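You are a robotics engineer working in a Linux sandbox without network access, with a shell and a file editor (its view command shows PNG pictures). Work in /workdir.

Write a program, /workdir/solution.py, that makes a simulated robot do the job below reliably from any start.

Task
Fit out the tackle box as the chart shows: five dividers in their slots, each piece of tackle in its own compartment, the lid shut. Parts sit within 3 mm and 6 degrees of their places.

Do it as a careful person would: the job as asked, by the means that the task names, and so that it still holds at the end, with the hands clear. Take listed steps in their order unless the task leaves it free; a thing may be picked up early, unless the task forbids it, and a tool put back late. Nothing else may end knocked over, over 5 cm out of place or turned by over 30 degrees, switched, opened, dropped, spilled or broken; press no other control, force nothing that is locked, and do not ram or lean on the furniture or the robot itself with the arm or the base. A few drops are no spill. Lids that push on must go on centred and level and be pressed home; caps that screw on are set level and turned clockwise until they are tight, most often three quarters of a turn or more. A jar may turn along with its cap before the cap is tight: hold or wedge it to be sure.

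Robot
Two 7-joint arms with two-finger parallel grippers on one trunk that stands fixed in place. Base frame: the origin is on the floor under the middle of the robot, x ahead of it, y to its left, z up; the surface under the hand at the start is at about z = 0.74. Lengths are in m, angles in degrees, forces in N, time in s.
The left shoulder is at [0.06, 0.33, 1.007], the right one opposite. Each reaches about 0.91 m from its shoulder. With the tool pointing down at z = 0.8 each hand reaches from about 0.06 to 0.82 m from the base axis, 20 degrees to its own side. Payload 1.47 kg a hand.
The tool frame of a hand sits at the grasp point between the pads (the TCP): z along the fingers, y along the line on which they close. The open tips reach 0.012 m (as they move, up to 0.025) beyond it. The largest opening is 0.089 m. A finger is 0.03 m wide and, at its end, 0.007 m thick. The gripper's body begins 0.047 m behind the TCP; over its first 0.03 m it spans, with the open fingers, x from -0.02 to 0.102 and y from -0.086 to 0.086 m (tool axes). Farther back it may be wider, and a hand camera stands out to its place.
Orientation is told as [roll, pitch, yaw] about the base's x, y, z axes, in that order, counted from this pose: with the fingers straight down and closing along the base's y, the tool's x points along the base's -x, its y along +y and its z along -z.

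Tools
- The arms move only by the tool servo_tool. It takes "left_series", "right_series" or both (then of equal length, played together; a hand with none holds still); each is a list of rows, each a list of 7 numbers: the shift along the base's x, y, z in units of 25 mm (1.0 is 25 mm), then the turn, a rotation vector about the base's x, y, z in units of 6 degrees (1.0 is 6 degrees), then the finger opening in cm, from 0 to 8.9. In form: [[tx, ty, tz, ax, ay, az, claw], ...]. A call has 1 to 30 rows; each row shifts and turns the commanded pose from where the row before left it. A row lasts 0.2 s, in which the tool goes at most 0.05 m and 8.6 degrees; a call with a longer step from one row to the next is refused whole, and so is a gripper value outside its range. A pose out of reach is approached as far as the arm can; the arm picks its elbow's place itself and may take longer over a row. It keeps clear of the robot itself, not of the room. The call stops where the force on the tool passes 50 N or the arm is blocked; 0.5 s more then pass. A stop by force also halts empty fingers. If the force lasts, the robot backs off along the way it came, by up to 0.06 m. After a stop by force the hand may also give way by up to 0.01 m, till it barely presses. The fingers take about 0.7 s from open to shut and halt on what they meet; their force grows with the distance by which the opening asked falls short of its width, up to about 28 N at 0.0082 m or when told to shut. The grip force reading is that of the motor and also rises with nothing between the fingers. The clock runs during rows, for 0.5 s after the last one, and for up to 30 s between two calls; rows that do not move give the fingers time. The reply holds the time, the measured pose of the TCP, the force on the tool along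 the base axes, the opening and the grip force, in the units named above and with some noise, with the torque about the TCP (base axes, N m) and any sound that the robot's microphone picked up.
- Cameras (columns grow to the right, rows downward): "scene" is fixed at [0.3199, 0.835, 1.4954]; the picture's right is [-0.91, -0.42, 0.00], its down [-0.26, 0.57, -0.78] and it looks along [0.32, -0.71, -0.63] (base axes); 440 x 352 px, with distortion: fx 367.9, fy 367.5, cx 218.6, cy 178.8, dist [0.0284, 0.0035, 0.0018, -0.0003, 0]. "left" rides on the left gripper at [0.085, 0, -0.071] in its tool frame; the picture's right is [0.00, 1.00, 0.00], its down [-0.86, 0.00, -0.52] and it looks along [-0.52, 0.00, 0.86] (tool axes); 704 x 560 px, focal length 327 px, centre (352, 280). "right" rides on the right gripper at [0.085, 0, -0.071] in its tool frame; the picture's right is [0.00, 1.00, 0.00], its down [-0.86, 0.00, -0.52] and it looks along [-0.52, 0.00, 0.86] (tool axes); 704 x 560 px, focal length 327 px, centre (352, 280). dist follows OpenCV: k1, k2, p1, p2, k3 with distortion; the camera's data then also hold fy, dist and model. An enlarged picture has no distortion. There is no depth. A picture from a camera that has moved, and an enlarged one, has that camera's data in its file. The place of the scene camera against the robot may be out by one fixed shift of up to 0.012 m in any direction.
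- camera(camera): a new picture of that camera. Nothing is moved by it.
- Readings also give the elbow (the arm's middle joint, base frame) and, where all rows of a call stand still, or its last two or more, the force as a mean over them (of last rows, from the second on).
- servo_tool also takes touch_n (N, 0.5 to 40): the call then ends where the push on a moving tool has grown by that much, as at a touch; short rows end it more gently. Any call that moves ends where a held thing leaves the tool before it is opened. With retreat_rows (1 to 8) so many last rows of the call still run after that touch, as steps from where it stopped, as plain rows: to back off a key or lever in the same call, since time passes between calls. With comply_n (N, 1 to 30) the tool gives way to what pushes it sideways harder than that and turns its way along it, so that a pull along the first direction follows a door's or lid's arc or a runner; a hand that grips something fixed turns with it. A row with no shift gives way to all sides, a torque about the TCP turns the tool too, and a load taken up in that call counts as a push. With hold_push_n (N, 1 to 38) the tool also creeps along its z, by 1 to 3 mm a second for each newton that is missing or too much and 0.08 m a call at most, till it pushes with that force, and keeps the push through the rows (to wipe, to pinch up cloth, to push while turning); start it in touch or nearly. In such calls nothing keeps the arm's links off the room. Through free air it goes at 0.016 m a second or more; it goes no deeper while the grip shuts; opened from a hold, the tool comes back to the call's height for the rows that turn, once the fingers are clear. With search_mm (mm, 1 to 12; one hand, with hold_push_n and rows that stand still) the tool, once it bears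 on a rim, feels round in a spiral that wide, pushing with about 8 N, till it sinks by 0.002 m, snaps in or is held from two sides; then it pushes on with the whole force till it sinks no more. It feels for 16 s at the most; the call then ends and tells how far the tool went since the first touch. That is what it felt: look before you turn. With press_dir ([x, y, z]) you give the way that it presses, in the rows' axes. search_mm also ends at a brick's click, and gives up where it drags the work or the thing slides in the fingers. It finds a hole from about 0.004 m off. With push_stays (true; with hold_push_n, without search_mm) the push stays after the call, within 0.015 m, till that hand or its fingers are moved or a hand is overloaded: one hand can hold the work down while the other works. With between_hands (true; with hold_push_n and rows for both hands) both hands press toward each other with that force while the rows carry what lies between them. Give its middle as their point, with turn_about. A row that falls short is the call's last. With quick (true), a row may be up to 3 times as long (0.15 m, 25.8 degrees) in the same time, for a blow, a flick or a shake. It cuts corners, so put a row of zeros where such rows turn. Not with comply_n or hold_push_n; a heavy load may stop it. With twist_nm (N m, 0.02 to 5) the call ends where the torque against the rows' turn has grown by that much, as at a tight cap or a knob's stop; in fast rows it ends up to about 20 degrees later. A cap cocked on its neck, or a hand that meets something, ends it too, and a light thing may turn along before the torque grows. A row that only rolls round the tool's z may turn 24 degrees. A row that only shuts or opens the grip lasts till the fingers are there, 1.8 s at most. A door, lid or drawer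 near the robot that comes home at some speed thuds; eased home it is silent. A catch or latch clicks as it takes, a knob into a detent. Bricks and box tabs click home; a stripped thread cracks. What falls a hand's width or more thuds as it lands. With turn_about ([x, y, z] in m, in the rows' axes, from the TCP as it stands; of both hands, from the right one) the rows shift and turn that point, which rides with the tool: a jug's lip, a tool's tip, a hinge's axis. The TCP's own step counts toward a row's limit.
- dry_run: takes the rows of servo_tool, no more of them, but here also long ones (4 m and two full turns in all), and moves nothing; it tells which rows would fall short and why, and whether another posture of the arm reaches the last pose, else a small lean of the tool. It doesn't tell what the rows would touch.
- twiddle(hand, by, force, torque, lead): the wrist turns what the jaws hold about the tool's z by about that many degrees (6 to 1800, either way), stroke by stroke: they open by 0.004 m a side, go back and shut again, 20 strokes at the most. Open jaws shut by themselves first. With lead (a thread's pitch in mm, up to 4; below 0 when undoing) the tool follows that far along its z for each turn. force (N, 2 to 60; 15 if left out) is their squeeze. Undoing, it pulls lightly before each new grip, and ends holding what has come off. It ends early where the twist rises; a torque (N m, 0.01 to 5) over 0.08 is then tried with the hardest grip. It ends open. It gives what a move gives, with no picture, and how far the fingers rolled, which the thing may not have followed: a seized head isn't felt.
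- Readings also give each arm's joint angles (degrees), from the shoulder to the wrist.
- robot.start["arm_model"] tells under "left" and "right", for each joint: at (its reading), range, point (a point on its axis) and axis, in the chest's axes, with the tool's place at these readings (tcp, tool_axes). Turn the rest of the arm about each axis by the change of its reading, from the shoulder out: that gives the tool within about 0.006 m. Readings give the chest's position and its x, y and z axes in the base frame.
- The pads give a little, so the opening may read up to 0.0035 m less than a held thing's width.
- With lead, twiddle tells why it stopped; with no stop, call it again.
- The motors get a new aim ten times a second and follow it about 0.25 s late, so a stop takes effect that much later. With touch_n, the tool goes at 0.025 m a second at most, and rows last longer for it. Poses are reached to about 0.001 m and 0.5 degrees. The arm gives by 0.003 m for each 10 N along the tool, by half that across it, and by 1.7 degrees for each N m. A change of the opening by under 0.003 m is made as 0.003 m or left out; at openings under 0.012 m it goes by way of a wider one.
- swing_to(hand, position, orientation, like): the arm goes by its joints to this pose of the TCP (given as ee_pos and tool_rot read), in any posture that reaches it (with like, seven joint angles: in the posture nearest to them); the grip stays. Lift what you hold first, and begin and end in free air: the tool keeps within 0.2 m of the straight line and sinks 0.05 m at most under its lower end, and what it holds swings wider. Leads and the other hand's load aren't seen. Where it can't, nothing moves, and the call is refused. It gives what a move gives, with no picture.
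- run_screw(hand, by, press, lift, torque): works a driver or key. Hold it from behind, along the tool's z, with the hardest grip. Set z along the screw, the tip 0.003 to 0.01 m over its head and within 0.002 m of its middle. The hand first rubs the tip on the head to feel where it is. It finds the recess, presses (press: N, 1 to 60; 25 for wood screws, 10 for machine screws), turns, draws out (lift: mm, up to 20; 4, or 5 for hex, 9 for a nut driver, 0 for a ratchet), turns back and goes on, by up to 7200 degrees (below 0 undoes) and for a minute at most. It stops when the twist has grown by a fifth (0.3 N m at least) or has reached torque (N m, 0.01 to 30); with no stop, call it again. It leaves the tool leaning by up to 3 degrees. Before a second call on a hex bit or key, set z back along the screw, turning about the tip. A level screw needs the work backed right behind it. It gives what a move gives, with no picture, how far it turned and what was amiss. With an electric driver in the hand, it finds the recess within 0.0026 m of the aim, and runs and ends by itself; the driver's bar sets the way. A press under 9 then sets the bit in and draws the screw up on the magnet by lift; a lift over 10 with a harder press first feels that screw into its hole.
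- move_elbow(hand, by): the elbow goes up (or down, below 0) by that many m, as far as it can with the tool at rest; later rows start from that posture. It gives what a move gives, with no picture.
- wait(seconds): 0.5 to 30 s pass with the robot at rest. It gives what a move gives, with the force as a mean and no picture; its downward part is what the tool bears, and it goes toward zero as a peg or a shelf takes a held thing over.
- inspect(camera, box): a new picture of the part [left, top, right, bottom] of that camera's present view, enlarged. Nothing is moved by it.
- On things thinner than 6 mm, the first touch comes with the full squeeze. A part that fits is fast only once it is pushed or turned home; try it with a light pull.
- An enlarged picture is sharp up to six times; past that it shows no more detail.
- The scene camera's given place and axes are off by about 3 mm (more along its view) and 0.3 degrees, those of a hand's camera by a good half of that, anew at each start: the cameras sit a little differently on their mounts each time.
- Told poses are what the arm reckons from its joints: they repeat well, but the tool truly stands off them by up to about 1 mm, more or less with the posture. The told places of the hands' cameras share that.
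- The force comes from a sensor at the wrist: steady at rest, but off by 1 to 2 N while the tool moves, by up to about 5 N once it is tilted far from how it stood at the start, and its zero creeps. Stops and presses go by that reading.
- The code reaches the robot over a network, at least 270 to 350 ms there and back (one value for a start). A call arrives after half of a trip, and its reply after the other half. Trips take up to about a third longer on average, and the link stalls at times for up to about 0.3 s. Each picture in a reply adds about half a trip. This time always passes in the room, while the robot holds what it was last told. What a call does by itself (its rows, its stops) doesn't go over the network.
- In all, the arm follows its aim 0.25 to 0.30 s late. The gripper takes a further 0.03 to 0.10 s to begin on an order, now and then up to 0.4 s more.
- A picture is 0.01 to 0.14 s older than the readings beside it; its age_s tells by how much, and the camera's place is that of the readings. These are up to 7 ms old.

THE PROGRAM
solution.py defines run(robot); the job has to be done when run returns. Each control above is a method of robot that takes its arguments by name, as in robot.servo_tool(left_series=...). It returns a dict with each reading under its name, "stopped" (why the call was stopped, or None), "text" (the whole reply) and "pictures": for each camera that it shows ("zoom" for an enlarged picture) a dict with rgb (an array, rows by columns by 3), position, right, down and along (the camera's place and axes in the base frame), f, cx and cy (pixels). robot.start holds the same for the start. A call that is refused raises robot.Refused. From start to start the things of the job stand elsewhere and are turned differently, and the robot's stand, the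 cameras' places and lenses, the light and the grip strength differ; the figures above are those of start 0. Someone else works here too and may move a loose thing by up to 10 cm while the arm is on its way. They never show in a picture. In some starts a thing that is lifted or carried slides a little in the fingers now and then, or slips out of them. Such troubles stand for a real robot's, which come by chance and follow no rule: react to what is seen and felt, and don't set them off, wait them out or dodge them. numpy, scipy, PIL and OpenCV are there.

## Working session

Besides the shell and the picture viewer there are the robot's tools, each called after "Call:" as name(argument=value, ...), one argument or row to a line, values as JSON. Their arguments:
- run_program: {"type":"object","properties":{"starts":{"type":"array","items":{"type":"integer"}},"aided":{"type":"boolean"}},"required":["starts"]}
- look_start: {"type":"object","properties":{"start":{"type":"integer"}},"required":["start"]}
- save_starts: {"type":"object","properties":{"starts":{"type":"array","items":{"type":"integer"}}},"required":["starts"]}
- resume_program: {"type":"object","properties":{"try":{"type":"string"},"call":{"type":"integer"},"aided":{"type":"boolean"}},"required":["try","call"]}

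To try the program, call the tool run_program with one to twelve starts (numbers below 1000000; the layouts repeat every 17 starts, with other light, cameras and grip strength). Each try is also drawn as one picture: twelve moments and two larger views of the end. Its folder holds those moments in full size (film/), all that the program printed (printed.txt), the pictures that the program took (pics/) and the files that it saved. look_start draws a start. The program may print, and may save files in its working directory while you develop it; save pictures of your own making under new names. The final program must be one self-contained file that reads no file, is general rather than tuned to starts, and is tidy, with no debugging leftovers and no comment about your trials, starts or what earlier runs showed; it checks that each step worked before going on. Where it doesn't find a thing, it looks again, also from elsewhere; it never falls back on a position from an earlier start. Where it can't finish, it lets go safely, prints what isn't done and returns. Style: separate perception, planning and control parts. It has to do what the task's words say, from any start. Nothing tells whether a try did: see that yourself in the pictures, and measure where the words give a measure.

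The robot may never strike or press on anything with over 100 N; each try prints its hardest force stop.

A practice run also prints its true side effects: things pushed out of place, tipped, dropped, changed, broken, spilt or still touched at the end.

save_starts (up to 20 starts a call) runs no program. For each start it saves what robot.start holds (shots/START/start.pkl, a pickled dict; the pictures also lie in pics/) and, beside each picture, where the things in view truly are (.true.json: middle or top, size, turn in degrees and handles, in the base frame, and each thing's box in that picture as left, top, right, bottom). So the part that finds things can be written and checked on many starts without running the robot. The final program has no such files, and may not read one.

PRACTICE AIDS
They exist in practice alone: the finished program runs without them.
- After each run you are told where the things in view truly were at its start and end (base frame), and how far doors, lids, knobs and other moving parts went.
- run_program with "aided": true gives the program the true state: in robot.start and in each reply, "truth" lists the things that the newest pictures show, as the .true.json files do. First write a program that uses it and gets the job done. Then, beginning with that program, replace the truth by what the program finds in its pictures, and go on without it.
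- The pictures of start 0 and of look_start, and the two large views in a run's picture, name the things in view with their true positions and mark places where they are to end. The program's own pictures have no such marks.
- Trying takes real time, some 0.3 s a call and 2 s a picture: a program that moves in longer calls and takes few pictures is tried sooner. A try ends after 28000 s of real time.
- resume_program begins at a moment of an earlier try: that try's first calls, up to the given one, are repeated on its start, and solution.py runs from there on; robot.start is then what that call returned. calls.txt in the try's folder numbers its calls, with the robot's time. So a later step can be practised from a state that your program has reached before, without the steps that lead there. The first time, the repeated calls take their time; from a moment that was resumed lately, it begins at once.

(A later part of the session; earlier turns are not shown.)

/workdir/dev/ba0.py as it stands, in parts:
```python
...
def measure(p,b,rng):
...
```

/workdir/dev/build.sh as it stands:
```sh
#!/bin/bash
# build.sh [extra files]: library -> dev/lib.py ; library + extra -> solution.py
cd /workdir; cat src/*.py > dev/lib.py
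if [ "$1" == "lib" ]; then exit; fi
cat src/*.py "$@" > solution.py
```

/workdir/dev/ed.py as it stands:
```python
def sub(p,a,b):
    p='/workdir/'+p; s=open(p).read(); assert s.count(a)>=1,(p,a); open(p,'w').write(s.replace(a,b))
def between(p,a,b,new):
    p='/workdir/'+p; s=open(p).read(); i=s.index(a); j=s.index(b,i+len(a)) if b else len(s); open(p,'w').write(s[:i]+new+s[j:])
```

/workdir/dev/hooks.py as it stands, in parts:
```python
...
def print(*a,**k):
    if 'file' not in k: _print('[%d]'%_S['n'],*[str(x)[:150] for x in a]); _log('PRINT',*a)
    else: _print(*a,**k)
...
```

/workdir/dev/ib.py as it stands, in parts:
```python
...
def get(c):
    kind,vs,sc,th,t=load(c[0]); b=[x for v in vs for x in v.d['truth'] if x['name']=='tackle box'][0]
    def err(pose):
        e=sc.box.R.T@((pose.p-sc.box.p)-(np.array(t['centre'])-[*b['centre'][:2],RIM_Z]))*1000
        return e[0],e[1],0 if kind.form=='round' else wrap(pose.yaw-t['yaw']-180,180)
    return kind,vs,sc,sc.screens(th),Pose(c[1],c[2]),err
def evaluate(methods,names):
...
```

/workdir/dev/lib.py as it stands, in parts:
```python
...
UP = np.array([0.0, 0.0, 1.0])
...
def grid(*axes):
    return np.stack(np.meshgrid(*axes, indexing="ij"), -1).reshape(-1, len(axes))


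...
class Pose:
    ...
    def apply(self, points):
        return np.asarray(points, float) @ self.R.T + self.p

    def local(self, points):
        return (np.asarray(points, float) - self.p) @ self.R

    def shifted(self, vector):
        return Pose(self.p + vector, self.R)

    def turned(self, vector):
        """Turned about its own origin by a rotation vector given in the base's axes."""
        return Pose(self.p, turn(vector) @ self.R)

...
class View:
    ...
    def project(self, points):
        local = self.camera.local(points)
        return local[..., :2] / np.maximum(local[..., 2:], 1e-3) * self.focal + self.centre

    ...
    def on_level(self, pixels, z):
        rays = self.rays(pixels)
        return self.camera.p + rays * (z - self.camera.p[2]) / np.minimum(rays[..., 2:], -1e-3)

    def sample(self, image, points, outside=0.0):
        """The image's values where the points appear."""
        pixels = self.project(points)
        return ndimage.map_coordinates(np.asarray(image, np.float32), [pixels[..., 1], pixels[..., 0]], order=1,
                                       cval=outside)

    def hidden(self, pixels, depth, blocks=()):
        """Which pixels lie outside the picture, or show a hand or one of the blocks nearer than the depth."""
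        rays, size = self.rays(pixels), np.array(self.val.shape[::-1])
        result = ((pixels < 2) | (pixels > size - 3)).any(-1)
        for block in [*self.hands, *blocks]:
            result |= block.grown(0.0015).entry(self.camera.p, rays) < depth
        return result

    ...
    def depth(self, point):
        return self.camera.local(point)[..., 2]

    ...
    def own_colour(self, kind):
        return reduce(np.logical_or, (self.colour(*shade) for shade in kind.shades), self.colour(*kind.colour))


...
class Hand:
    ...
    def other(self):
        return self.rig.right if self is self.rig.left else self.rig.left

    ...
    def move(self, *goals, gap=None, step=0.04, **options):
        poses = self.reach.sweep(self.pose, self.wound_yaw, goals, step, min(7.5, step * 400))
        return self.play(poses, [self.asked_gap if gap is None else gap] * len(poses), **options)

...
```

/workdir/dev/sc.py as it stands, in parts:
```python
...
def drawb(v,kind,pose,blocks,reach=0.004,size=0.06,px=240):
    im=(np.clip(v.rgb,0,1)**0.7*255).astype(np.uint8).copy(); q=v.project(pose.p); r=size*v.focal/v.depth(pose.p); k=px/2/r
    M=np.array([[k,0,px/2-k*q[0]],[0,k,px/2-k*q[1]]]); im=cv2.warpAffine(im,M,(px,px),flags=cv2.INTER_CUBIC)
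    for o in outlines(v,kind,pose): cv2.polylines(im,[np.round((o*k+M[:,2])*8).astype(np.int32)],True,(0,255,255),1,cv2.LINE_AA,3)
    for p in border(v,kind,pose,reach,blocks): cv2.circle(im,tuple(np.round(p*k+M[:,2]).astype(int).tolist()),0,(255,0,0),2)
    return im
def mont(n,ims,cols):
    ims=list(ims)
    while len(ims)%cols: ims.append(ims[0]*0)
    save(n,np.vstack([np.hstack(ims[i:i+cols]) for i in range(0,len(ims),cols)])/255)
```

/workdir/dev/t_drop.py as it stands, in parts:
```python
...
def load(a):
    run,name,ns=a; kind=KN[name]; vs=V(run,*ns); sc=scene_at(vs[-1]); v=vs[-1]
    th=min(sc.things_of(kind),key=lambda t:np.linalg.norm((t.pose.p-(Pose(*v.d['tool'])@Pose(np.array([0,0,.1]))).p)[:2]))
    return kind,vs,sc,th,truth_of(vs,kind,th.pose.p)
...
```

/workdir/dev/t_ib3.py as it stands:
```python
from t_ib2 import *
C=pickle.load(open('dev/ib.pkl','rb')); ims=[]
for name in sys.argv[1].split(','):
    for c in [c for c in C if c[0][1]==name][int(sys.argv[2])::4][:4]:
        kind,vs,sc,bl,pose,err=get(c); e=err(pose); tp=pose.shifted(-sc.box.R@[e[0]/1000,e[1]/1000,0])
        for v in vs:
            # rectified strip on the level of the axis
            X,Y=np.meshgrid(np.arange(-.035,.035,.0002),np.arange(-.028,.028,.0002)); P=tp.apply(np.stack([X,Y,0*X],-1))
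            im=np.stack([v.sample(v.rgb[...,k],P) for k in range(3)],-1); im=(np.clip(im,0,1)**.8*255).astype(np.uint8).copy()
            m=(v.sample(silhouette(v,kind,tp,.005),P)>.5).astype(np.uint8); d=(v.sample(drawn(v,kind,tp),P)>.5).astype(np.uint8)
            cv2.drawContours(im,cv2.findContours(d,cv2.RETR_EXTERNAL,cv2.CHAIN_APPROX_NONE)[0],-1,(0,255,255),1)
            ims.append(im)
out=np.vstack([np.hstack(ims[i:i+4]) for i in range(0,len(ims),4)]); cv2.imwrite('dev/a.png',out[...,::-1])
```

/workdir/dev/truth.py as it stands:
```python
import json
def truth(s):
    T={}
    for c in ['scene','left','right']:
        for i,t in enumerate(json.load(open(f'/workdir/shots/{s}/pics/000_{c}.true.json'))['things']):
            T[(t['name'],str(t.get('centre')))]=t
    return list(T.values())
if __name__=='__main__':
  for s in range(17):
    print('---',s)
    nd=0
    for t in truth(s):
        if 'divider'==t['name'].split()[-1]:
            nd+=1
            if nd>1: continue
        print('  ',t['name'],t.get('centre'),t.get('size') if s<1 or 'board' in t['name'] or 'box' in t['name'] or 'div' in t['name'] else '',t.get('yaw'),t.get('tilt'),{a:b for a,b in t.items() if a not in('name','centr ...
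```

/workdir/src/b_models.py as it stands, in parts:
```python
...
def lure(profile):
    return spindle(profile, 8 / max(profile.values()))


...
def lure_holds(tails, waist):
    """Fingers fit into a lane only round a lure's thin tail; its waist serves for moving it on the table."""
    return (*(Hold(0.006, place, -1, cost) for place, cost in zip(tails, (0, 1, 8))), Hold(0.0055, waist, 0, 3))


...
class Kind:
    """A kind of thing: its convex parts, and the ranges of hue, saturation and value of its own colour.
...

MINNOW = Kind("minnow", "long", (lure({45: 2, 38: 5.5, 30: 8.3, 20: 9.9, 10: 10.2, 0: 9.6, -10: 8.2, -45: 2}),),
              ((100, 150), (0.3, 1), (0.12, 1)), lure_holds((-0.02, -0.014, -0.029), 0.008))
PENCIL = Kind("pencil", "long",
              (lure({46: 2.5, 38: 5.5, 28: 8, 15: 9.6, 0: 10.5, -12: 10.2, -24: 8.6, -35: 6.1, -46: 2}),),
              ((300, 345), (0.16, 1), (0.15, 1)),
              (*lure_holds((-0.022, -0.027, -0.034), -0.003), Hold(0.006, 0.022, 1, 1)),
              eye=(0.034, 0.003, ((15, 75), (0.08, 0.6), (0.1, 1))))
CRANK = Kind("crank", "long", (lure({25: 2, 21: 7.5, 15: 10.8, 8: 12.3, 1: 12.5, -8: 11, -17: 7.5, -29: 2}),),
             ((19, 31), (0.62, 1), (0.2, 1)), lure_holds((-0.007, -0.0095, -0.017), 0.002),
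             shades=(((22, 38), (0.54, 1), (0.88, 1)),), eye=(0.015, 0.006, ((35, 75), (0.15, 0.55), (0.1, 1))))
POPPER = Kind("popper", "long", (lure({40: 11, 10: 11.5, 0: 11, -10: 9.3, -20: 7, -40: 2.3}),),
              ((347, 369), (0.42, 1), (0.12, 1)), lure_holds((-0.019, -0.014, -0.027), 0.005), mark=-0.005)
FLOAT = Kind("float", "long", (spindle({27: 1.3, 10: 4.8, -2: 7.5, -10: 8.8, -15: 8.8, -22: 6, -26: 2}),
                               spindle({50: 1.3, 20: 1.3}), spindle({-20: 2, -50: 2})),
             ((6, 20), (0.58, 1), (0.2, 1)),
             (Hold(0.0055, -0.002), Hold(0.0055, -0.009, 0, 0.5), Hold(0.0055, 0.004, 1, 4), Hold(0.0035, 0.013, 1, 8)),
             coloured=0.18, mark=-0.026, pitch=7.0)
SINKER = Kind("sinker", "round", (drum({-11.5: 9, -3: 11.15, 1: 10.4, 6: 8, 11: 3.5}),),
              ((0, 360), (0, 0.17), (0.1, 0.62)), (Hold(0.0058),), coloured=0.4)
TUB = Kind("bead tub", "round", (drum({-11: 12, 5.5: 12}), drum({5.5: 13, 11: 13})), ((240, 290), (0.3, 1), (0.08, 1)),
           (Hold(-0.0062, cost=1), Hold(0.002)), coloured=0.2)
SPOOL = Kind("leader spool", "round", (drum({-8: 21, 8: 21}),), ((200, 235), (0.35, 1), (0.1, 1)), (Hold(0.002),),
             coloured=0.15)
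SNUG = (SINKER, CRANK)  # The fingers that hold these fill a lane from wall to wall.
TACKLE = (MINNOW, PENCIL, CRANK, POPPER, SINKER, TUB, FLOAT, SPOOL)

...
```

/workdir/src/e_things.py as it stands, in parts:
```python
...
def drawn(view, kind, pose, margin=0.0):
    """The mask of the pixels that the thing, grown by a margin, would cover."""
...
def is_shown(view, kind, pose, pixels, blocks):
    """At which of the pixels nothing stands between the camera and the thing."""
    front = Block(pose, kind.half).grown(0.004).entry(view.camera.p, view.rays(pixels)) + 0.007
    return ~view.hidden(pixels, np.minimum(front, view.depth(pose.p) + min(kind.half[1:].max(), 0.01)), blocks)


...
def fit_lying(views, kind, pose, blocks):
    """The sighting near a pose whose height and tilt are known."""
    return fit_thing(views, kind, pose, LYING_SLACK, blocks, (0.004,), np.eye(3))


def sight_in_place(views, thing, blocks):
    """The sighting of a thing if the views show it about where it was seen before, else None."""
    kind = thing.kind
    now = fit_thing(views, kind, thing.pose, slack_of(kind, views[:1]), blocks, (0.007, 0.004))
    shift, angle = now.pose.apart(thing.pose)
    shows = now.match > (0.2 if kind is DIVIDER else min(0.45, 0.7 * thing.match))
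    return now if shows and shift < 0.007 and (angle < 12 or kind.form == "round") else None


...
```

View /workdir/dev/a.png

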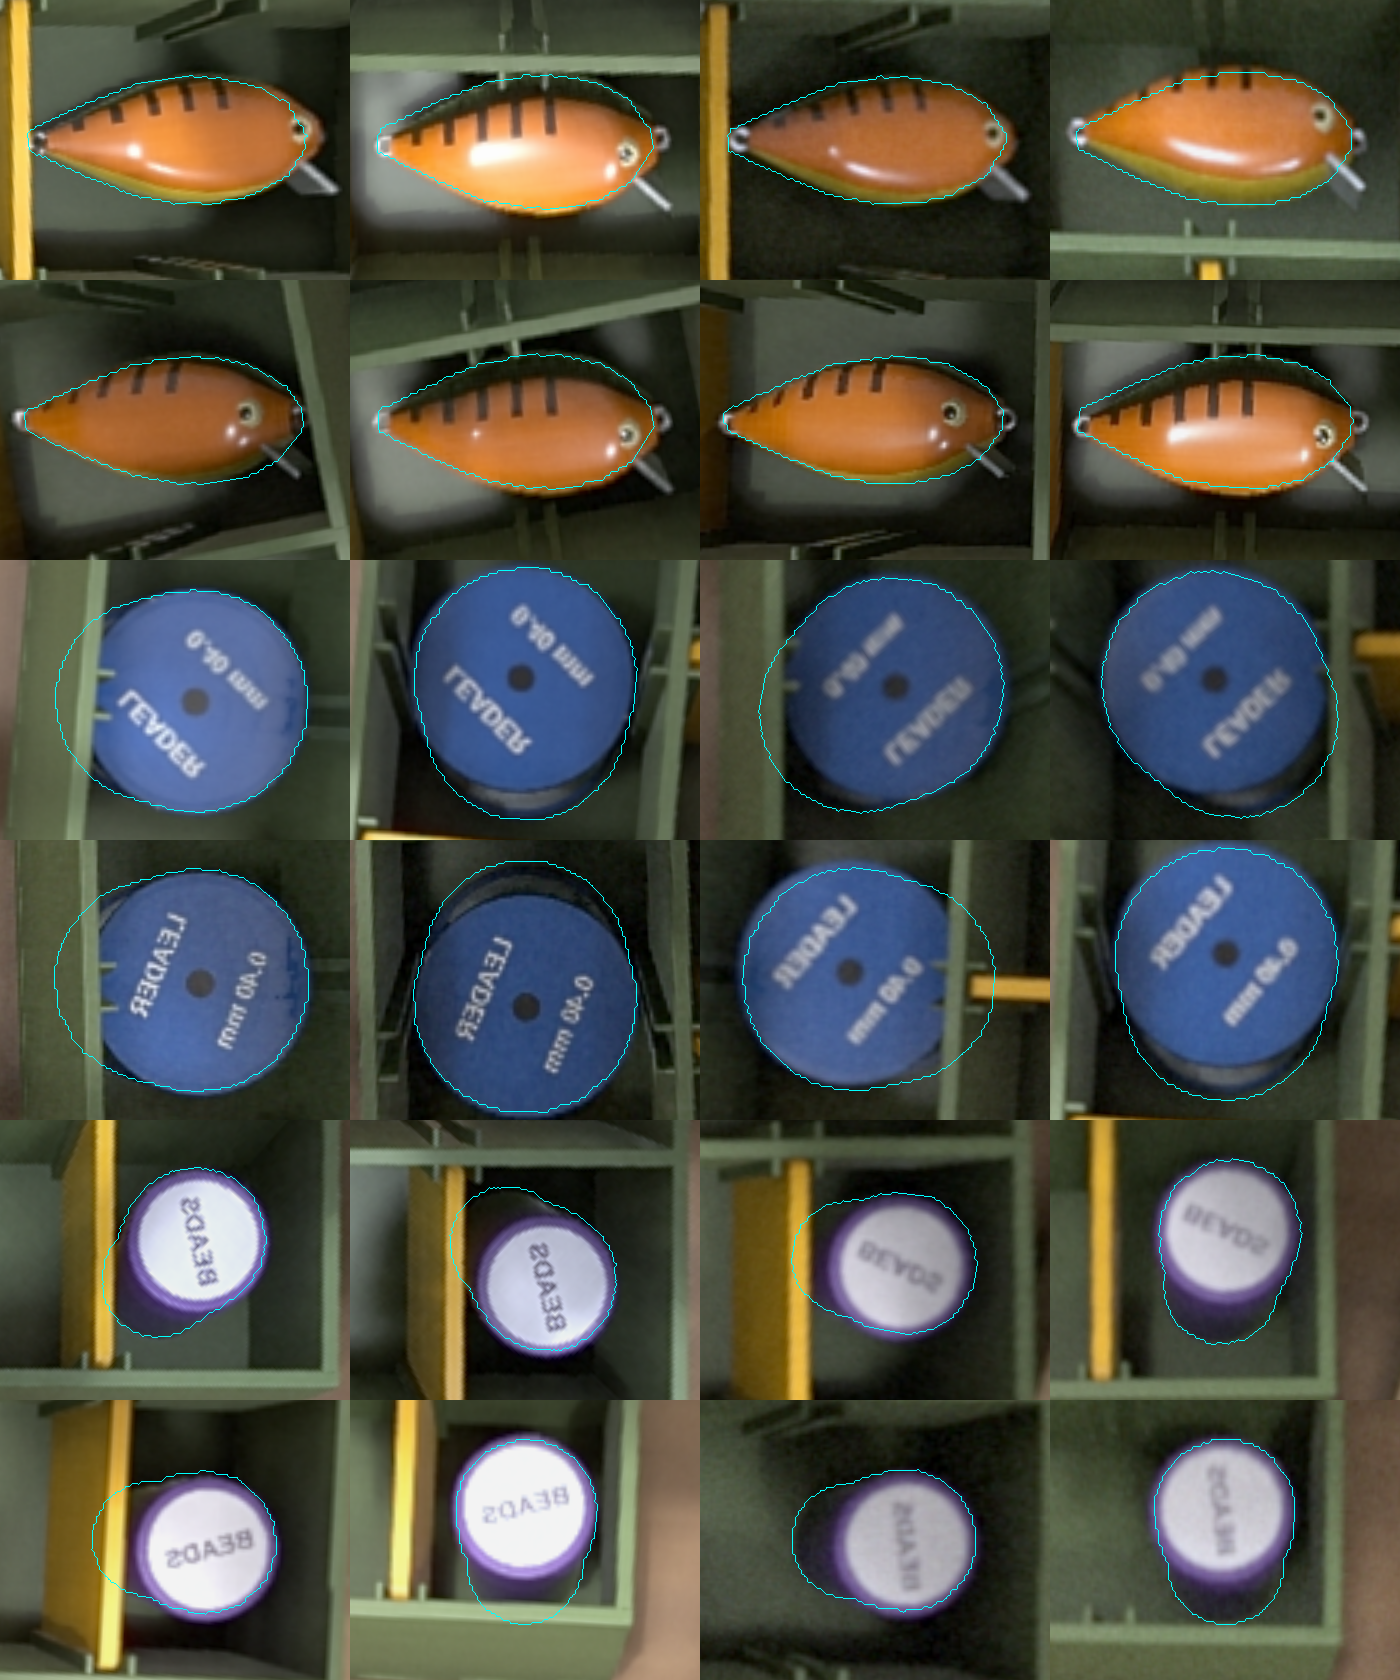

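```bash
cd /workdir && sed -i 's/np.arange(-.035,.035,.0002),np.arange(-.028,.028,.0002)/np.arange(-.056,.056,.00016),np.arange(-.016,.016,.00016)/; s/ims\[i:i+4\]) for i in range(0,len(ims),4)/ims[i:i+2]) for i in range(0,len(ims),2)/; s/\[::4\]\[:4\]/[::4][:3]/' dev/t_ib3.py && python3 dev/t_ib3.py "minnow,pencil" 1; cat dev/t_plan.py | cut -c1-250
```

```text
import sys,time; sys.path.insert(0,'dev')
from t_fit import *
from truth import truth
CELLS={MINNOW:(2,0,3),PENCIL:(2,3,6),CRANK:(1,0,2),POPPER:(1,2,5),SINKER:(1,5,6),TUB:(0,0,1),FLOAT:(0,1,4),SPOOL:(0,4,6)}
SL=[(0,1),(0,4),(1,2),(1,5),(2,3)]
def scene_of(s):
    T=truth(s); g=lambda n:[t for t in T if n in t['name']]
    b=[t for t in T if t['name']=='tackle box'][0]; sc=Scene(level_pose(*b['centre'][:2],RIM_Z,b['yaw']+90))
    for t in g('tackle board'): sc.board=level_pose(*t['centre'][:2],.746,t['yaw']+90)
    for t in g('divider board'): sc.rack=level_pose(*t['centre'][:2],.746,t['yaw']+90)
    for n,k in K.items():
        for t in g(n)[:1]:
            p=level_pose(*t['centre'],t['yaw']+180)
            if k.form=='round': p=p@Pose(R=turn([t['tilt'],0,0]))
            if k is FLOAT: p=p@Pose(R=turn([0,7,0]))
            sc.things.append(Sighting(k,p,1))
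    if sc.rack: sc.things+=[Sighting(DIVIDER,p,1) for p in rack_places(sc.rack)]
    sc.chart=Chart(SL,{k:Compartment(*c) for k,c in CELLS.items()},Block(Pose(np.array([3.,0,0])),np.ones(3)*.1))
    ax=[np.arange(l,h,PLAN_CELL) for l,h in WORK_AREA.T]; pl=np.ones((len(ax[0]),len(ax[1]))); pl[ax[0]<sc.box.p[0]-.19]=0
    sc.bare={'x':ndimage.distance_transform_edt(np.pad(pl,1))[1:-1,1:-1]*PLAN_CELL}
    return sc
def d(c,g,r):
    l=lambda t:'%d/%d'%(lean_and_yaw(t.R)[1],angle_between(t.R[:,2],-UP))
    return 'c%.0f %s>%s w%.0f d%.0f s%.0f'%(c,l(g.tool),l(r.tool),1000*g.load.width,1000*r.drop,1000*np.linalg.norm(r.shift))
def reaches(s):
    st=pickle.load(open(f'shots/{s}/start.pkl','rb')); return {x:Reach.of(st,x) for x in ('left','right')}
if __name__=='__main__':
  for s in map(int,sys.argv[1:]):
    R=reaches(s); sc=scene_of(s); out=[]; t0=time.time()
    for th,sl in zip(sc.things_of(DIVIDER),SL):
        p=next(plan_transfers(R['left'],th,slot_rests(sc.box,*sl),sc.obstacles(th)),None); out.append('%.0f'%p[0] if p else 'NONE')
    sc.seated=set(SL); out=['div '+','.join(out)]
    for th in sc.things:
        if th.kind is DIVIDER: continue
        t1=time.time()
        p=next(plan_transfers(R['right'],th,compartment_rests(sc.box,Compartment(*CELLS[th.kind]),th.kind),sc.obstacles(th)),None)
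        o=((d(p[0],*p[1]) if p[0]>18 or s==2 else '%.0f'%p[0]) if p else 'NONE')
        if not p:
            p=next(plan_transfers(R['right'],th,table_rests(sc,th.kind,th.pose,th),sc.obstacles(th)),None); o+=' relay '+(d(p[0],*p[1]) if p else 'NONE')
        out.append(th.kind.name[:3]+' '+o+(' (%.0fs)'%(time.time()-t1) if time.time()-t1>4 else ''))
    print(s,'%.0fs'%(time.time()-t0),' | '.join(out),flush=True)
```

View /workdir/dev/a.png

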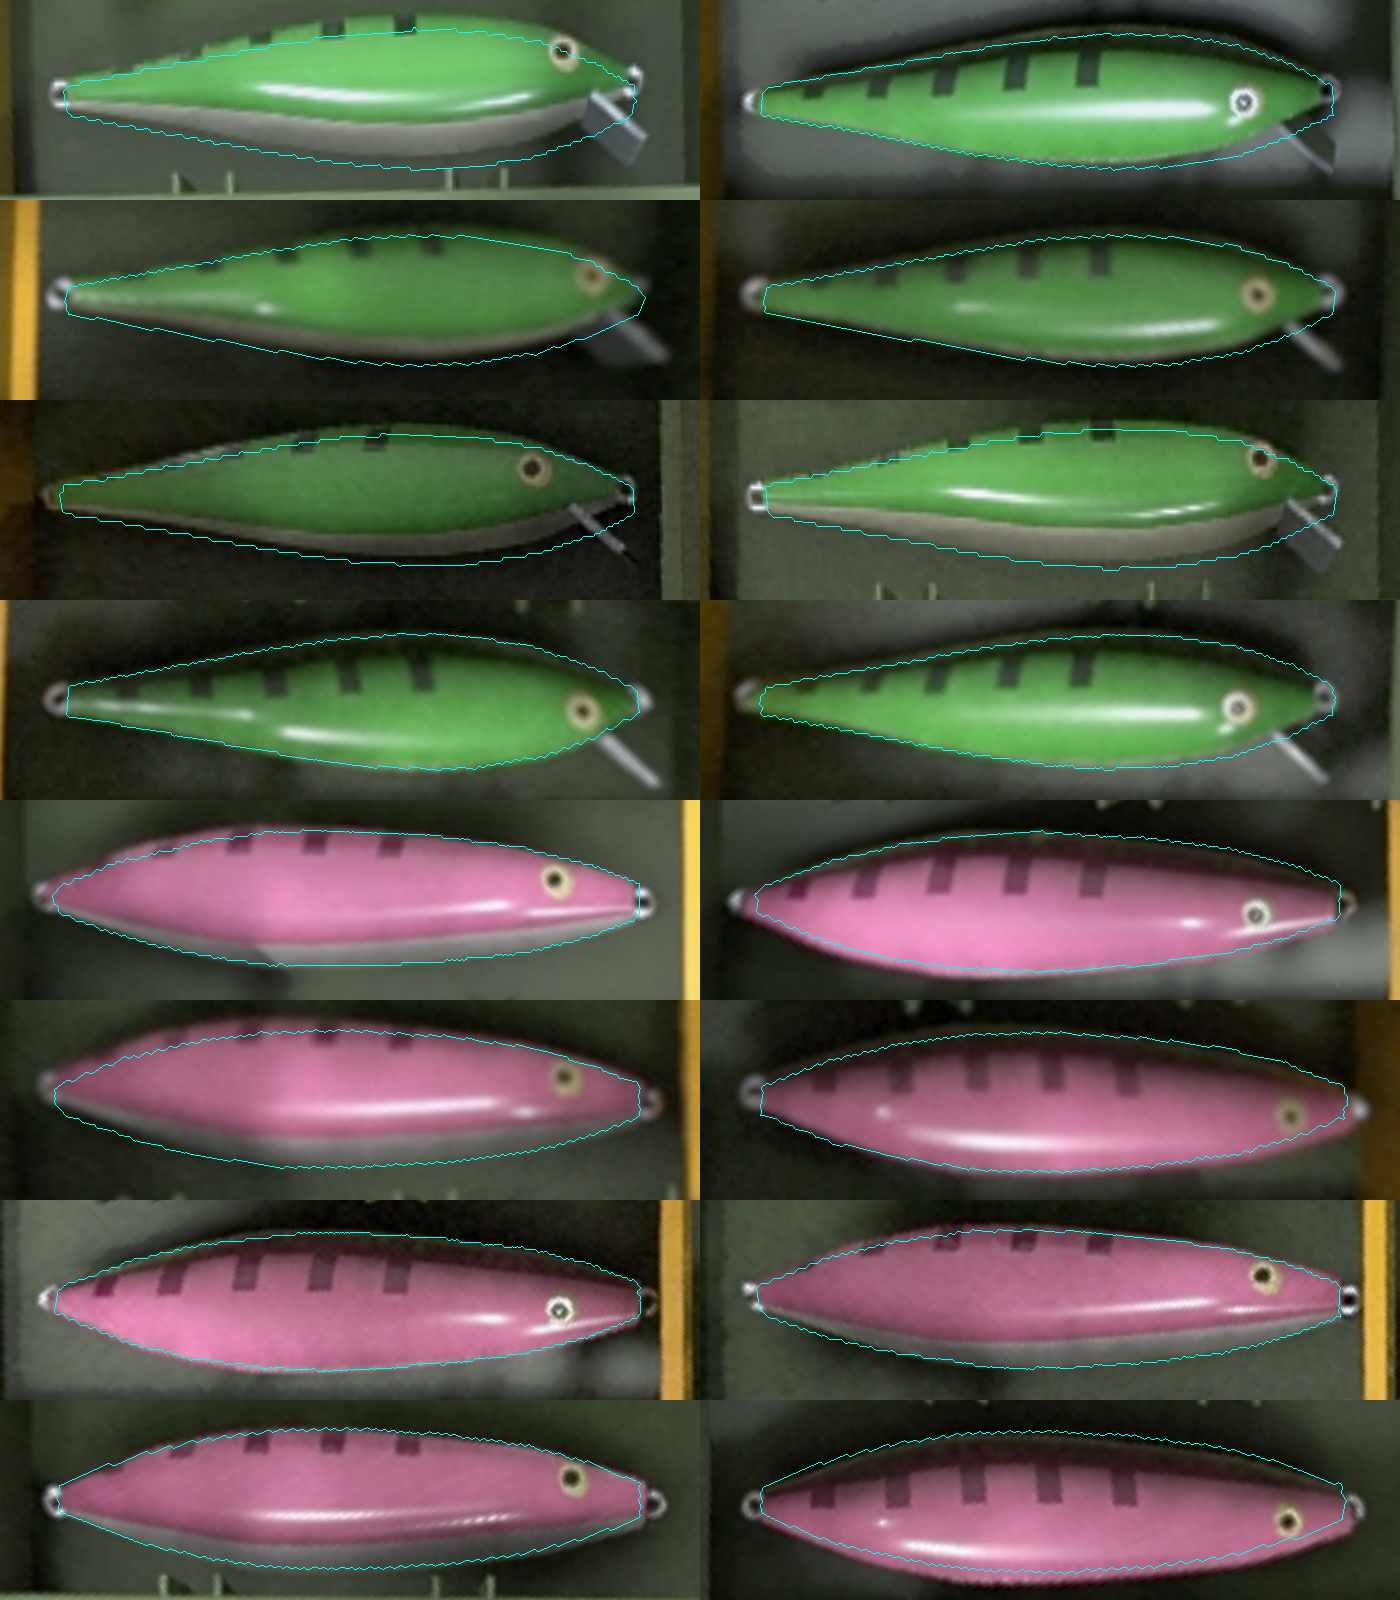

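```bash
cd /workdir && (python3 dev/t_plan.py 0 1 2 3 4 5 6 7 8 > /tmp/p0a.txt & python3 dev/t_plan.py 9 10 11 12 13 14 15 16 > /tmp/p0b.txt; wait) && python3 - <<'EOF'
import sys; sys.path.insert(0,'/workdir/dev')
from ed import *
sub('src/b_models.py','''(lure({45: 2, 38: 5.5, 30: 8.3, 20: 9.9, 10: 10.2, 0: 9.6, -10: 8.2, -45: 2}),),
              ((100, 150), (0.3, 1), (0.12, 1)), lure_holds((-0.02, -0.014, -0.029), 0.008))''','''(lure({44: 2, 37: 5.5, 29: 8.3, 19: 9.9, 9: 10.2, -1: 9.6, -11: 8.2, -46: 2}),),
              ((100, 150), (0.3, 1), (0.12, 1)), lure_holds((-0.021, -0.015, -0.03), 0.007))''')
sub('src/b_models.py','''CRANK = Kind("crank", "long", (lure({25: 2, 21: 7.5, 15: 10.8, 8: 12.3, 1: 12.5, -8: 11, -17: 7.5, -29: 2}),),
             ((19, 31), (0.62, 1), (0.2, 1)), lure_holds((-0.007, -0.0095, -0.017), 0.002),
             shades=(((22, 38), (0.54, 1), (0.88, 1)),), eye=(0.015, 0.006,''','''CRANK = Kind("crank", "long",
             (lure({27: 2, 23: 7.5, 16.5: 10.8, 9.5: 12.3, 2.5: 12.5, -6.5: 11, -15.5: 7.5, -27.5: 2}),),
             ((19, 31), (0.62, 1), (0.2, 1)), lure_holds((-0.0055, -0.008, -0.0155), 0.0035),
             shades=(((22, 38), (0.54, 1), (0.88, 1)),), eye=(0.0165, 0.006,''')
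sub('src/e_things.py','''def sight_in_place(views''','''def sharpened(views, thing, blocks):
    """The sighting of a thing on the box's floor, slid to where its outline parts light inside from dark outside.

    Colours bleed over that dark ground. Of a round thing only the top is lit.
    """
    kind, pose, shifts = thing.kind, thing.pose, np.linspace(-0.004, 0.004, 17)
    if kind.form == "round":
        heights = kind.points @ pose.R[2]
        kind = replace(kind, parts=(kind.points[heights > heights.max() - 0.004],))
    moves, score = grid(shifts, shifts, [0.0], np.linspace(-5, 5, 11) if kind.form == "long" else [0.0]), 0.0
    for view in views:
        contours, _ = cv2.findContours(drawn(view, kind, pose).astype(np.uint8), cv2.RETR_LIST, cv2.CHAIN_APPROX_NONE)
        pixels = np.concatenate([np.zeros((0, 1, 2)), *contours])[:, 0]
        normals = (np.roll(pixels, -3, 0) - np.roll(pixels, 3, 0)) @ [[0, 1], [-1, 0]]
        normals *= 0.001 * view.focal / view.depth(pose.p) / (np.linalg.norm(normals, axis=1, keepdims=True) + 1e-9)
        pairs = np.array([pixels - normals, pixels + normals])[:, is_shown(view, kind, pose, pixels, blocks)]
        pairs = pose.local(view.on_level(pairs[:, ::2], pose.p[2]))
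        points = np.array([pose.turned(UP * move[3]).shifted(move[:3]).apply(pairs) for move in moves])
        light, own = view.sample(np.log(view.val + 0.05), points), view.sample(view.own_colour(kind), points)
        score += (np.clip(light[:, 0] - light[:, 1], 0, 0.3) + 0.1 * (own[:, 0] - own[:, 1])).sum(1)
    best = moves[score >= score.max() - 0.05 * abs(score.max())].mean(0)
    return replace(thing, pose=pose.turned(UP * best[3]).shifted(best[:3]))


def sight_in_place(views''')
EOF
dev/build.sh lib; cat > dev/t_ib6.py <<'EOF'
from ib import *
if __name__=='__main__':
    def f(vs,k,p,bl): return fit_lying(vs,k,p,bl)
    evaluate({'sil':lambda *a:f(*a).pose,'sharp':lambda vs,k,p,bl:sharpened(vs,f(vs,k,p,bl),bl).pose},[k.name for k in TACKLE])
EOF
python3 dev/t_ib6.py; (python3 dev/t_plan.py 0 1 2 3 4 5 6 7 8 > /tmp/p1a.txt & python3 dev/t_plan.py 9 10 11 12 13 14 15 16 > /tmp/p1b.txt; wait); for i in 0 1; do cat /tmp/p${i}a.txt /tmp/p${i}b.txt | tr '|' '\n' | grep -E "^ (min|cra)" | sed 's/ c[0-9]* [-0-9/>]*//' | tr -d '\n'; echo; echo; done
```

```text
minnow   sil        mean   0.9  -0.6   0.1 sd  1.4  1.0  0.7 max 4.0
minnow   sharp      mean   0.8  -0.1   0.1 sd  1.1  1.0  0.8 max 2.9
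pencil   sil        mean   0.3   0.8  -0.7 sd  0.8  1.1  0.5 max 3.8
pencil   sharp      mean   0.1  -0.1  -0.2 sd  0.4  0.9  0.5 max 1.8
crank    sil        mean  -0.8  -0.7   1.0 sd  1.2  1.5  1.7 max 3.9
crank    sharp      mean  -0.5  -0.4   0.8 sd  1.3  1.8  2.2 max 5.4
popper   sil        mean  -0.3  -1.4   0.1 sd  1.3  1.7  1.1 max 3.9
popper   sharp      mean  -0.1  -0.1  -0.3 sd  0.7  1.0  0.6 max 2.4
sinker   sil        mean  -2.1   2.3   0.0 sd  1.7  1.5  0.0 max 6.0
sinker   sharp      mean  -3.1   0.8   0.0 sd  1.8  1.7  0.0 max 6.1
bead tub sil        mean  -0.7   0.3   0.0 sd  1.4  1.1  0.0 max 2.9
bead tub sharp      mean  -0.6   0.1   0.0 sd  0.9  0.8  0.0 max 2.1
float    sil        mean  -0.1  -2.2   0.2 sd  0.6  0.8  0.7 max 3.7
float    sharp      mean  -0.0  -0.2  -0.1 sd  0.5  0.5  0.4 max 1.2
leader s sil        mean  -0.8   0.2   0.0 sd  1.5  1.4  0.0 max 3.1
leader s sharp      mean  -0.2   0.0   0.0 sd  0.7  0.6  0.0 max 1.5
 min 3  cra 7  min 3  cra 6  min w13 d2 s0  cra w22 d10 s2  min 8  cra 6  min 3  cra 6  min 3  cra 6  min 3  cra 6  min 6  cra 6  min 3  cra 6  min 3  cra 6  min 3  cra 6  min 4  cra 7  min 7  cra 6  min 13  cra NONE relay w22 d0 s0  min 3  cra 6  min 3  cra 6  min 3  cra 6 

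 min 3  cra 7  min 3  cra 6  min w13 d2 s0  cra w22 d10 s0  min 8  cra 6  min 5  cra 6  min 3  cra 6  min 3  cra 6  min 6  cra 6  min 3  cra 6  min 3  cra 6  min 3  cra 6  min 4  cra 7  min 8  cra 6  min 13  cra NONE relay w22 d0 s0  min 3  cra 6  min 3  cra 6  min 3  cra 6 
```

```bash
cd /workdir && cat > dev/t_ib7.py <<'EOF'
from ib import *
C=[c for c in pickle.load(open('dev/ib.pkl','rb')) if c[0][1]==sys.argv[1]]; R=[]
for c in C:
    kind,vs,sc,bl,pose,err=get(c); s=sharpened(vs,fit_lying(vs,kind,pose,bl),bl); e=err(s.pose); R.append((np.hypot(*e[:2]),c,e,s,vs,bl))
print(' '.join('%.1f,%.1f,%.0f'%r[2] for r in R)); ims=[]
for _,c,e,s,vs,bl in sorted(R,key=lambda r:-r[0])[:6]:
    print(c[0],np.round(e,1)); ims+=[drawb(v,s.kind,s.pose,bl,0.0,.04,260) for v in vs]
mont('dev/a.png',ims,6)
EOF
python3 dev/t_ib7.py crank
```

```text
-1.9,-0.6,2 -0.9,1.5,-2 -0.1,-1.8,-1 0.3,-0.7,1 -1.6,-2.2,3 0.6,-0.4,0 -3.4,-0.9,4 -2.0,1.6,-1 -0.7,-1.4,0 0.7,-1.5,-1 -0.5,-1.8,2 0.1,-2.0,-1 1.1,-1.4,-1 -3.3,0.5,5 -2.6,-1.6,4 0.9,0.1,-2 0.4,-0.3,-3 1.1,5.3,4 -0.3,-1.2,-1 -0.2,1.1,-0 0.6,3.1,2 -0.4,-2.2,0 -1.9,-1.1,4 -0.4,0.8,-1 0.7,-2.0,1
('033_start33', 'crank', [490, 494]) [1.1 5.3 4.4]
('032_start25', 'crank', [234, 237]) [-3.4 -0.9  3.7]
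('033_start29', 'crank', [390, 393]) [-3.3  0.5  5. ]
('033_start33', 'crank', [566, 570]) [0.6 3.1 1.7]
('033_start31', 'crank', [261, 264]) [-2.6 -1.6  3.7]
('031_start24', 'crank', [233, 236]) [-1.6 -2.2  3.3]
```

View /workdir/dev/a.png

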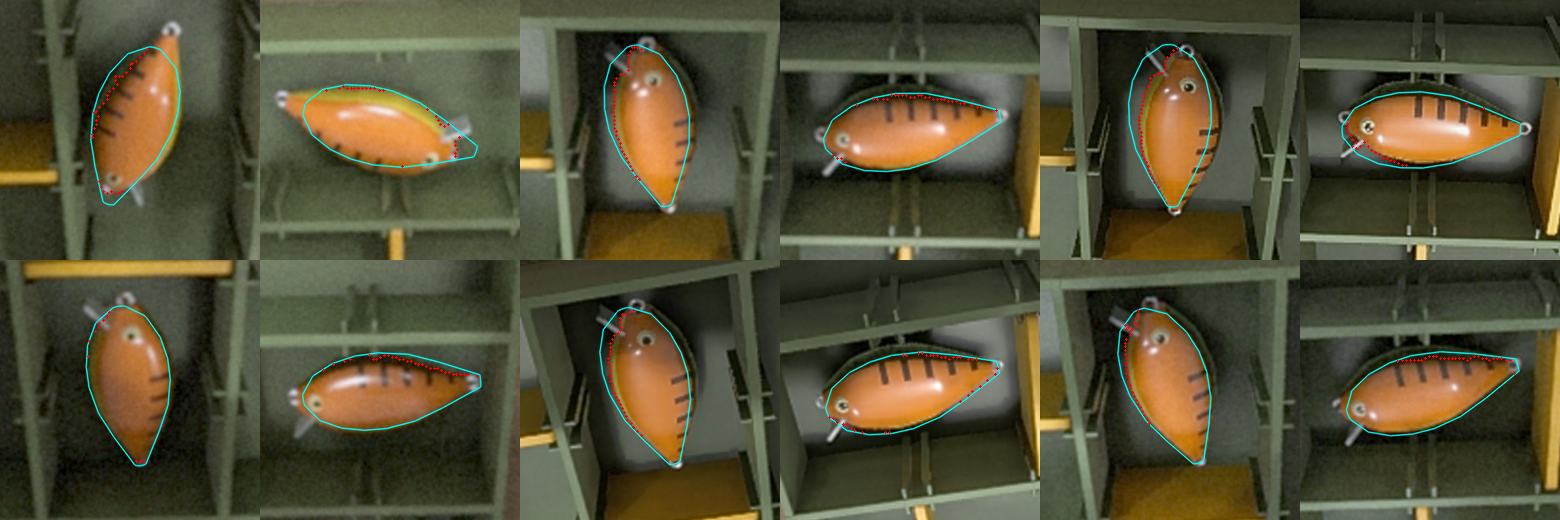

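```bash
cd /workdir && cat > dev/t_ib6.py <<'EOF'
from ib import *
import lib
def sh(views,kind,pose,blocks,W=0,off=.001,top=.05,r=.0013):
    pose=fit_lying(views,kind,pose,blocks).pose; shifts=np.linspace(-0.004, 0.004, 17)
    moves, score = grid(shifts, shifts, [0.0], np.linspace(-5, 5, 11) if kind.form == "long" else [0.0]), 0.0
    for view in views:
        contours, _ = cv2.findContours(drawn(view, kind, pose).astype(np.uint8), cv2.RETR_LIST, cv2.CHAIN_APPROX_NONE)
        pixels = np.concatenate([np.zeros((0, 1, 2)), *contours])[:, 0]
        normals = (np.roll(pixels, -3, 0) - np.roll(pixels, 3, 0)) @ [[0, 1], [-1, 0]]
        normals *= 0.001 * view.focal / view.depth(pose.p) / (np.linalg.norm(normals, axis=1, keepdims=True) + 1e-9)
        pairs = np.array([pixels - normals, pixels + normals])[:, is_shown(view, kind, pose, pixels, blocks)]
        pairs = pose.local(view.on_level(pairs[:, ::2], pose.p[2]))
        P=[pose.turned(UP * move[3]).shifted(move[:3]) for move in moves]
        points = np.array([p.apply(pairs) for p in P])
        light, own = view.sample(np.log(view.val + 0.05), points), view.sample(view.own_colour(kind), points)
        score += (np.clip(light[:, 0] - light[:, 1], 0, 0.3) + 0.1 * (own[:, 0] - own[:, 1])).sum(1)
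        if W:
            ends=np.array([[kind.points[:,0].min()-off,0,0],[kind.points[:,0].max()+off,0,0]])
            ends=ends[~view.hidden(view.project(pose.apply(ends)),view.depth(pose.apply(ends))-.004,blocks)]
            s=r*view.focal/view.depth(pose.p); m=np.log(view.rgb.min(2)+.05); dog=cv2.GaussianBlur(m,(0,0),s)-cv2.GaussianBlur(m,(0,0),2*s)
            score+=W*np.clip(view.sample(dog,np.array([p.apply(ends) for p in P])),0,.3).sum(1)
    best = moves[score >= score.max() - top * abs(score.max())].mean(0)
    return pose.turned(UP * best[3]).shifted(best[:3])
if __name__=='__main__':
    evaluate({'0':sh,'W30':partial(sh,W=30),'W80':partial(sh,W=80),'W200':partial(sh,W=200),'W80 off0':partial(sh,W=80,off=0.0)},['minnow','pencil','crank','popper'])
EOF
python3 dev/t_ib6.py
```

```text
minnow   0          mean   0.8  -0.1   0.1 sd  1.1  1.0  0.8 max 2.9
minnow   W30        mean   1.0  -0.0  -0.1 sd  0.8  0.7  0.4 max 2.6
minnow   W80        mean   1.0  -0.0  -0.2 sd  0.7  0.7  0.4 max 2.5
minnow   W200       mean   1.1  -0.0  -0.1 sd  0.7  0.7  0.5 max 2.5
minnow   W80 off0   mean   0.9   0.4  -0.0 sd  0.7  1.0  0.4 max 3.0
pencil   0          mean   0.1  -0.1  -0.2 sd  0.4  0.9  0.5 max 1.8
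pencil   W30        mean  -0.0  -0.4  -0.1 sd  0.5  0.6  0.5 max 1.8
pencil   W80        mean  -0.1  -0.6   0.1 sd  0.5  0.7  0.6 max 2.4
pencil   W200       mean  -0.2  -0.7   0.2 sd  0.5  0.8  0.8 max 2.5
pencil   W80 off0   mean  -0.3  -0.6  -0.0 sd  0.6  1.0  0.8 max 3.0
crank    0          mean  -0.5  -0.4   0.8 sd  1.3  1.8  2.2 max 5.4
crank    W30        mean  -0.0  -0.7  -0.4 sd  0.7  0.8  1.3 max 1.9
crank    W80        mean  -0.0  -0.7  -0.4 sd  0.7  0.8  1.4 max 2.2
crank    W200       mean  -0.0  -0.7  -0.3 sd  0.7  0.9  1.5 max 2.3
crank    W80 off0   mean  -0.2  -0.7  -0.7 sd  0.9  0.7  1.3 max 3.3
popper   0          mean  -0.1  -0.1  -0.3 sd  0.7  1.0  0.6 max 2.4
popper   W30        mean  -0.1  -0.3  -0.4 sd  0.7  1.0  0.5 max 2.0
popper   W80        mean  -0.7  -0.7   0.6 sd  1.4  1.4  1.9 max 5.6
popper   W200       mean  -1.4  -1.0   1.7 sd  2.3  1.5  2.7 max 5.9
popper   W80 off0   mean  -0.9  -1.3   0.9 sd  1.5  2.2  2.1 max 5.0
```

```bash
cd /workdir && python3 - <<'EOF'
import sys; sys.path.insert(0,'/workdir/dev')
from ed import *
s=open('src/e_things.py').read()
a=s.index('def sharpened('); b=s.index('def sight_in_place(views')
s=s[:a]+'''def edge_scores(view, kind, pose, others, blocks):
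    """How well the thing's outline, moved from a pose to each of some others close by, parts light from dark."""
    contours, _ = cv2.findContours(drawn(view, kind, pose).astype(np.uint8), cv2.RETR_LIST, cv2.CHAIN_APPROX_NONE)
    pixels = np.concatenate([np.zeros((0, 1, 2)), *contours])[:, 0]
    normals = (np.roll(pixels, -3, 0) - np.roll(pixels, 3, 0)) @ [[0, 1], [-1, 0]]
    normals *= 0.001 * view.focal / view.depth(pose.p) / (np.linalg.norm(normals, axis=1, keepdims=True) + 1e-9)
    pairs = np.array([pixels - normals, pixels + normals])[:, is_shown(view, kind, pose, pixels, blocks)]
    pairs = pose.local(view.on_level(pairs[:, ::2], pose.p[2]))
    points = np.array([other.apply(pairs) for other in others])
    light, own = view.sample(np.log(view.val + 0.05), points), view.sample(view.own_colour(kind), points)
    return (np.clip(light[:, 0] - light[:, 1], 0, 0.3) + 0.1 * (own[:, 0] - own[:, 1])).sum(1)


def eyelet_scores(view, kind, pose, others, blocks):
    """How well bright spots fit the eyelets at a lure's ends, when it is moved from a pose to each of some others."""
    ends = np.outer([kind.points[:, 0].min() - 0.001, kind.points[:, 0].max() + 0.001], [1, 0, 0])
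    ends = ends[~view.hidden(view.project(pose.apply(ends)), view.depth(pose.apply(ends)) - 0.004, blocks)]
    size, light = 0.0013 * view.focal / view.depth(pose.p), np.log(view.rgb.min(2) + 0.05)
    spots = cv2.GaussianBlur(light, (0, 0), size) - cv2.GaussianBlur(light, (0, 0), 2 * size)
    return 30 * np.clip(view.sample(spots, np.array([other.apply(ends) for other in others])), 0, 0.3).sum(1)


def sharpened(views, thing, blocks):
    """The sighting of a piece of tackle in the box, refined by its edges, as colours bleed over the dark floor."""
    kind, pose, shifts = thing.kind, thing.pose, np.linspace(-0.004, 0.004, 17)
    measures = (edge_scores, eyelet_scores) if kind in LURES else (edge_scores,)
    if kind.form == "round":  # Only its top is lit.
        heights = kind.points @ pose.R[2]
        kind = replace(kind, parts=(kind.points[heights > heights.max() - 0.004],))
    moves = grid(shifts, shifts, [0.0], np.linspace(-5, 5, 11) if kind.form == "long" else [0.0])
    others = [pose.turned(UP * move[3]).shifted(move[:3]) for move in moves]
    scores = sum(measure(view, kind, pose, others, blocks) for measure, view in product(measures, views))
    best = moves[scores >= scores.max() - 0.05 * abs(scores.max())].mean(0)
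    return replace(thing, pose=pose.turned(UP * best[3]).shifted(best[:3]))


'''+s[b:]
open('src/e_things.py','w').write(s)
sub('src/b_models.py','''TACKLE = (MINNOW, PENCIL, CRANK, POPPER, SINKER, TUB, FLOAT, SPOOL)''','''LURES = (MINNOW, PENCIL, CRANK, POPPER)
TACKLE = (*LURES, SINKER, TUB, FLOAT, SPOOL)''')
EOF
grep -n "inspect(\|come_to_rest" src/*.py
```

```text
src/n_scout.py:149:                self.inspect(thing)
src/n_scout.py:207:            elif thing.views or self.inspect(thing):
src/n_scout.py:211:    def inspect(self, thing):
src/n_scout.py:236:                thing.adopt(self.come_to_rest(views, seen, scene.screens(thing)))
src/n_scout.py:246:    def come_to_rest(self, views, seen, screens):
```

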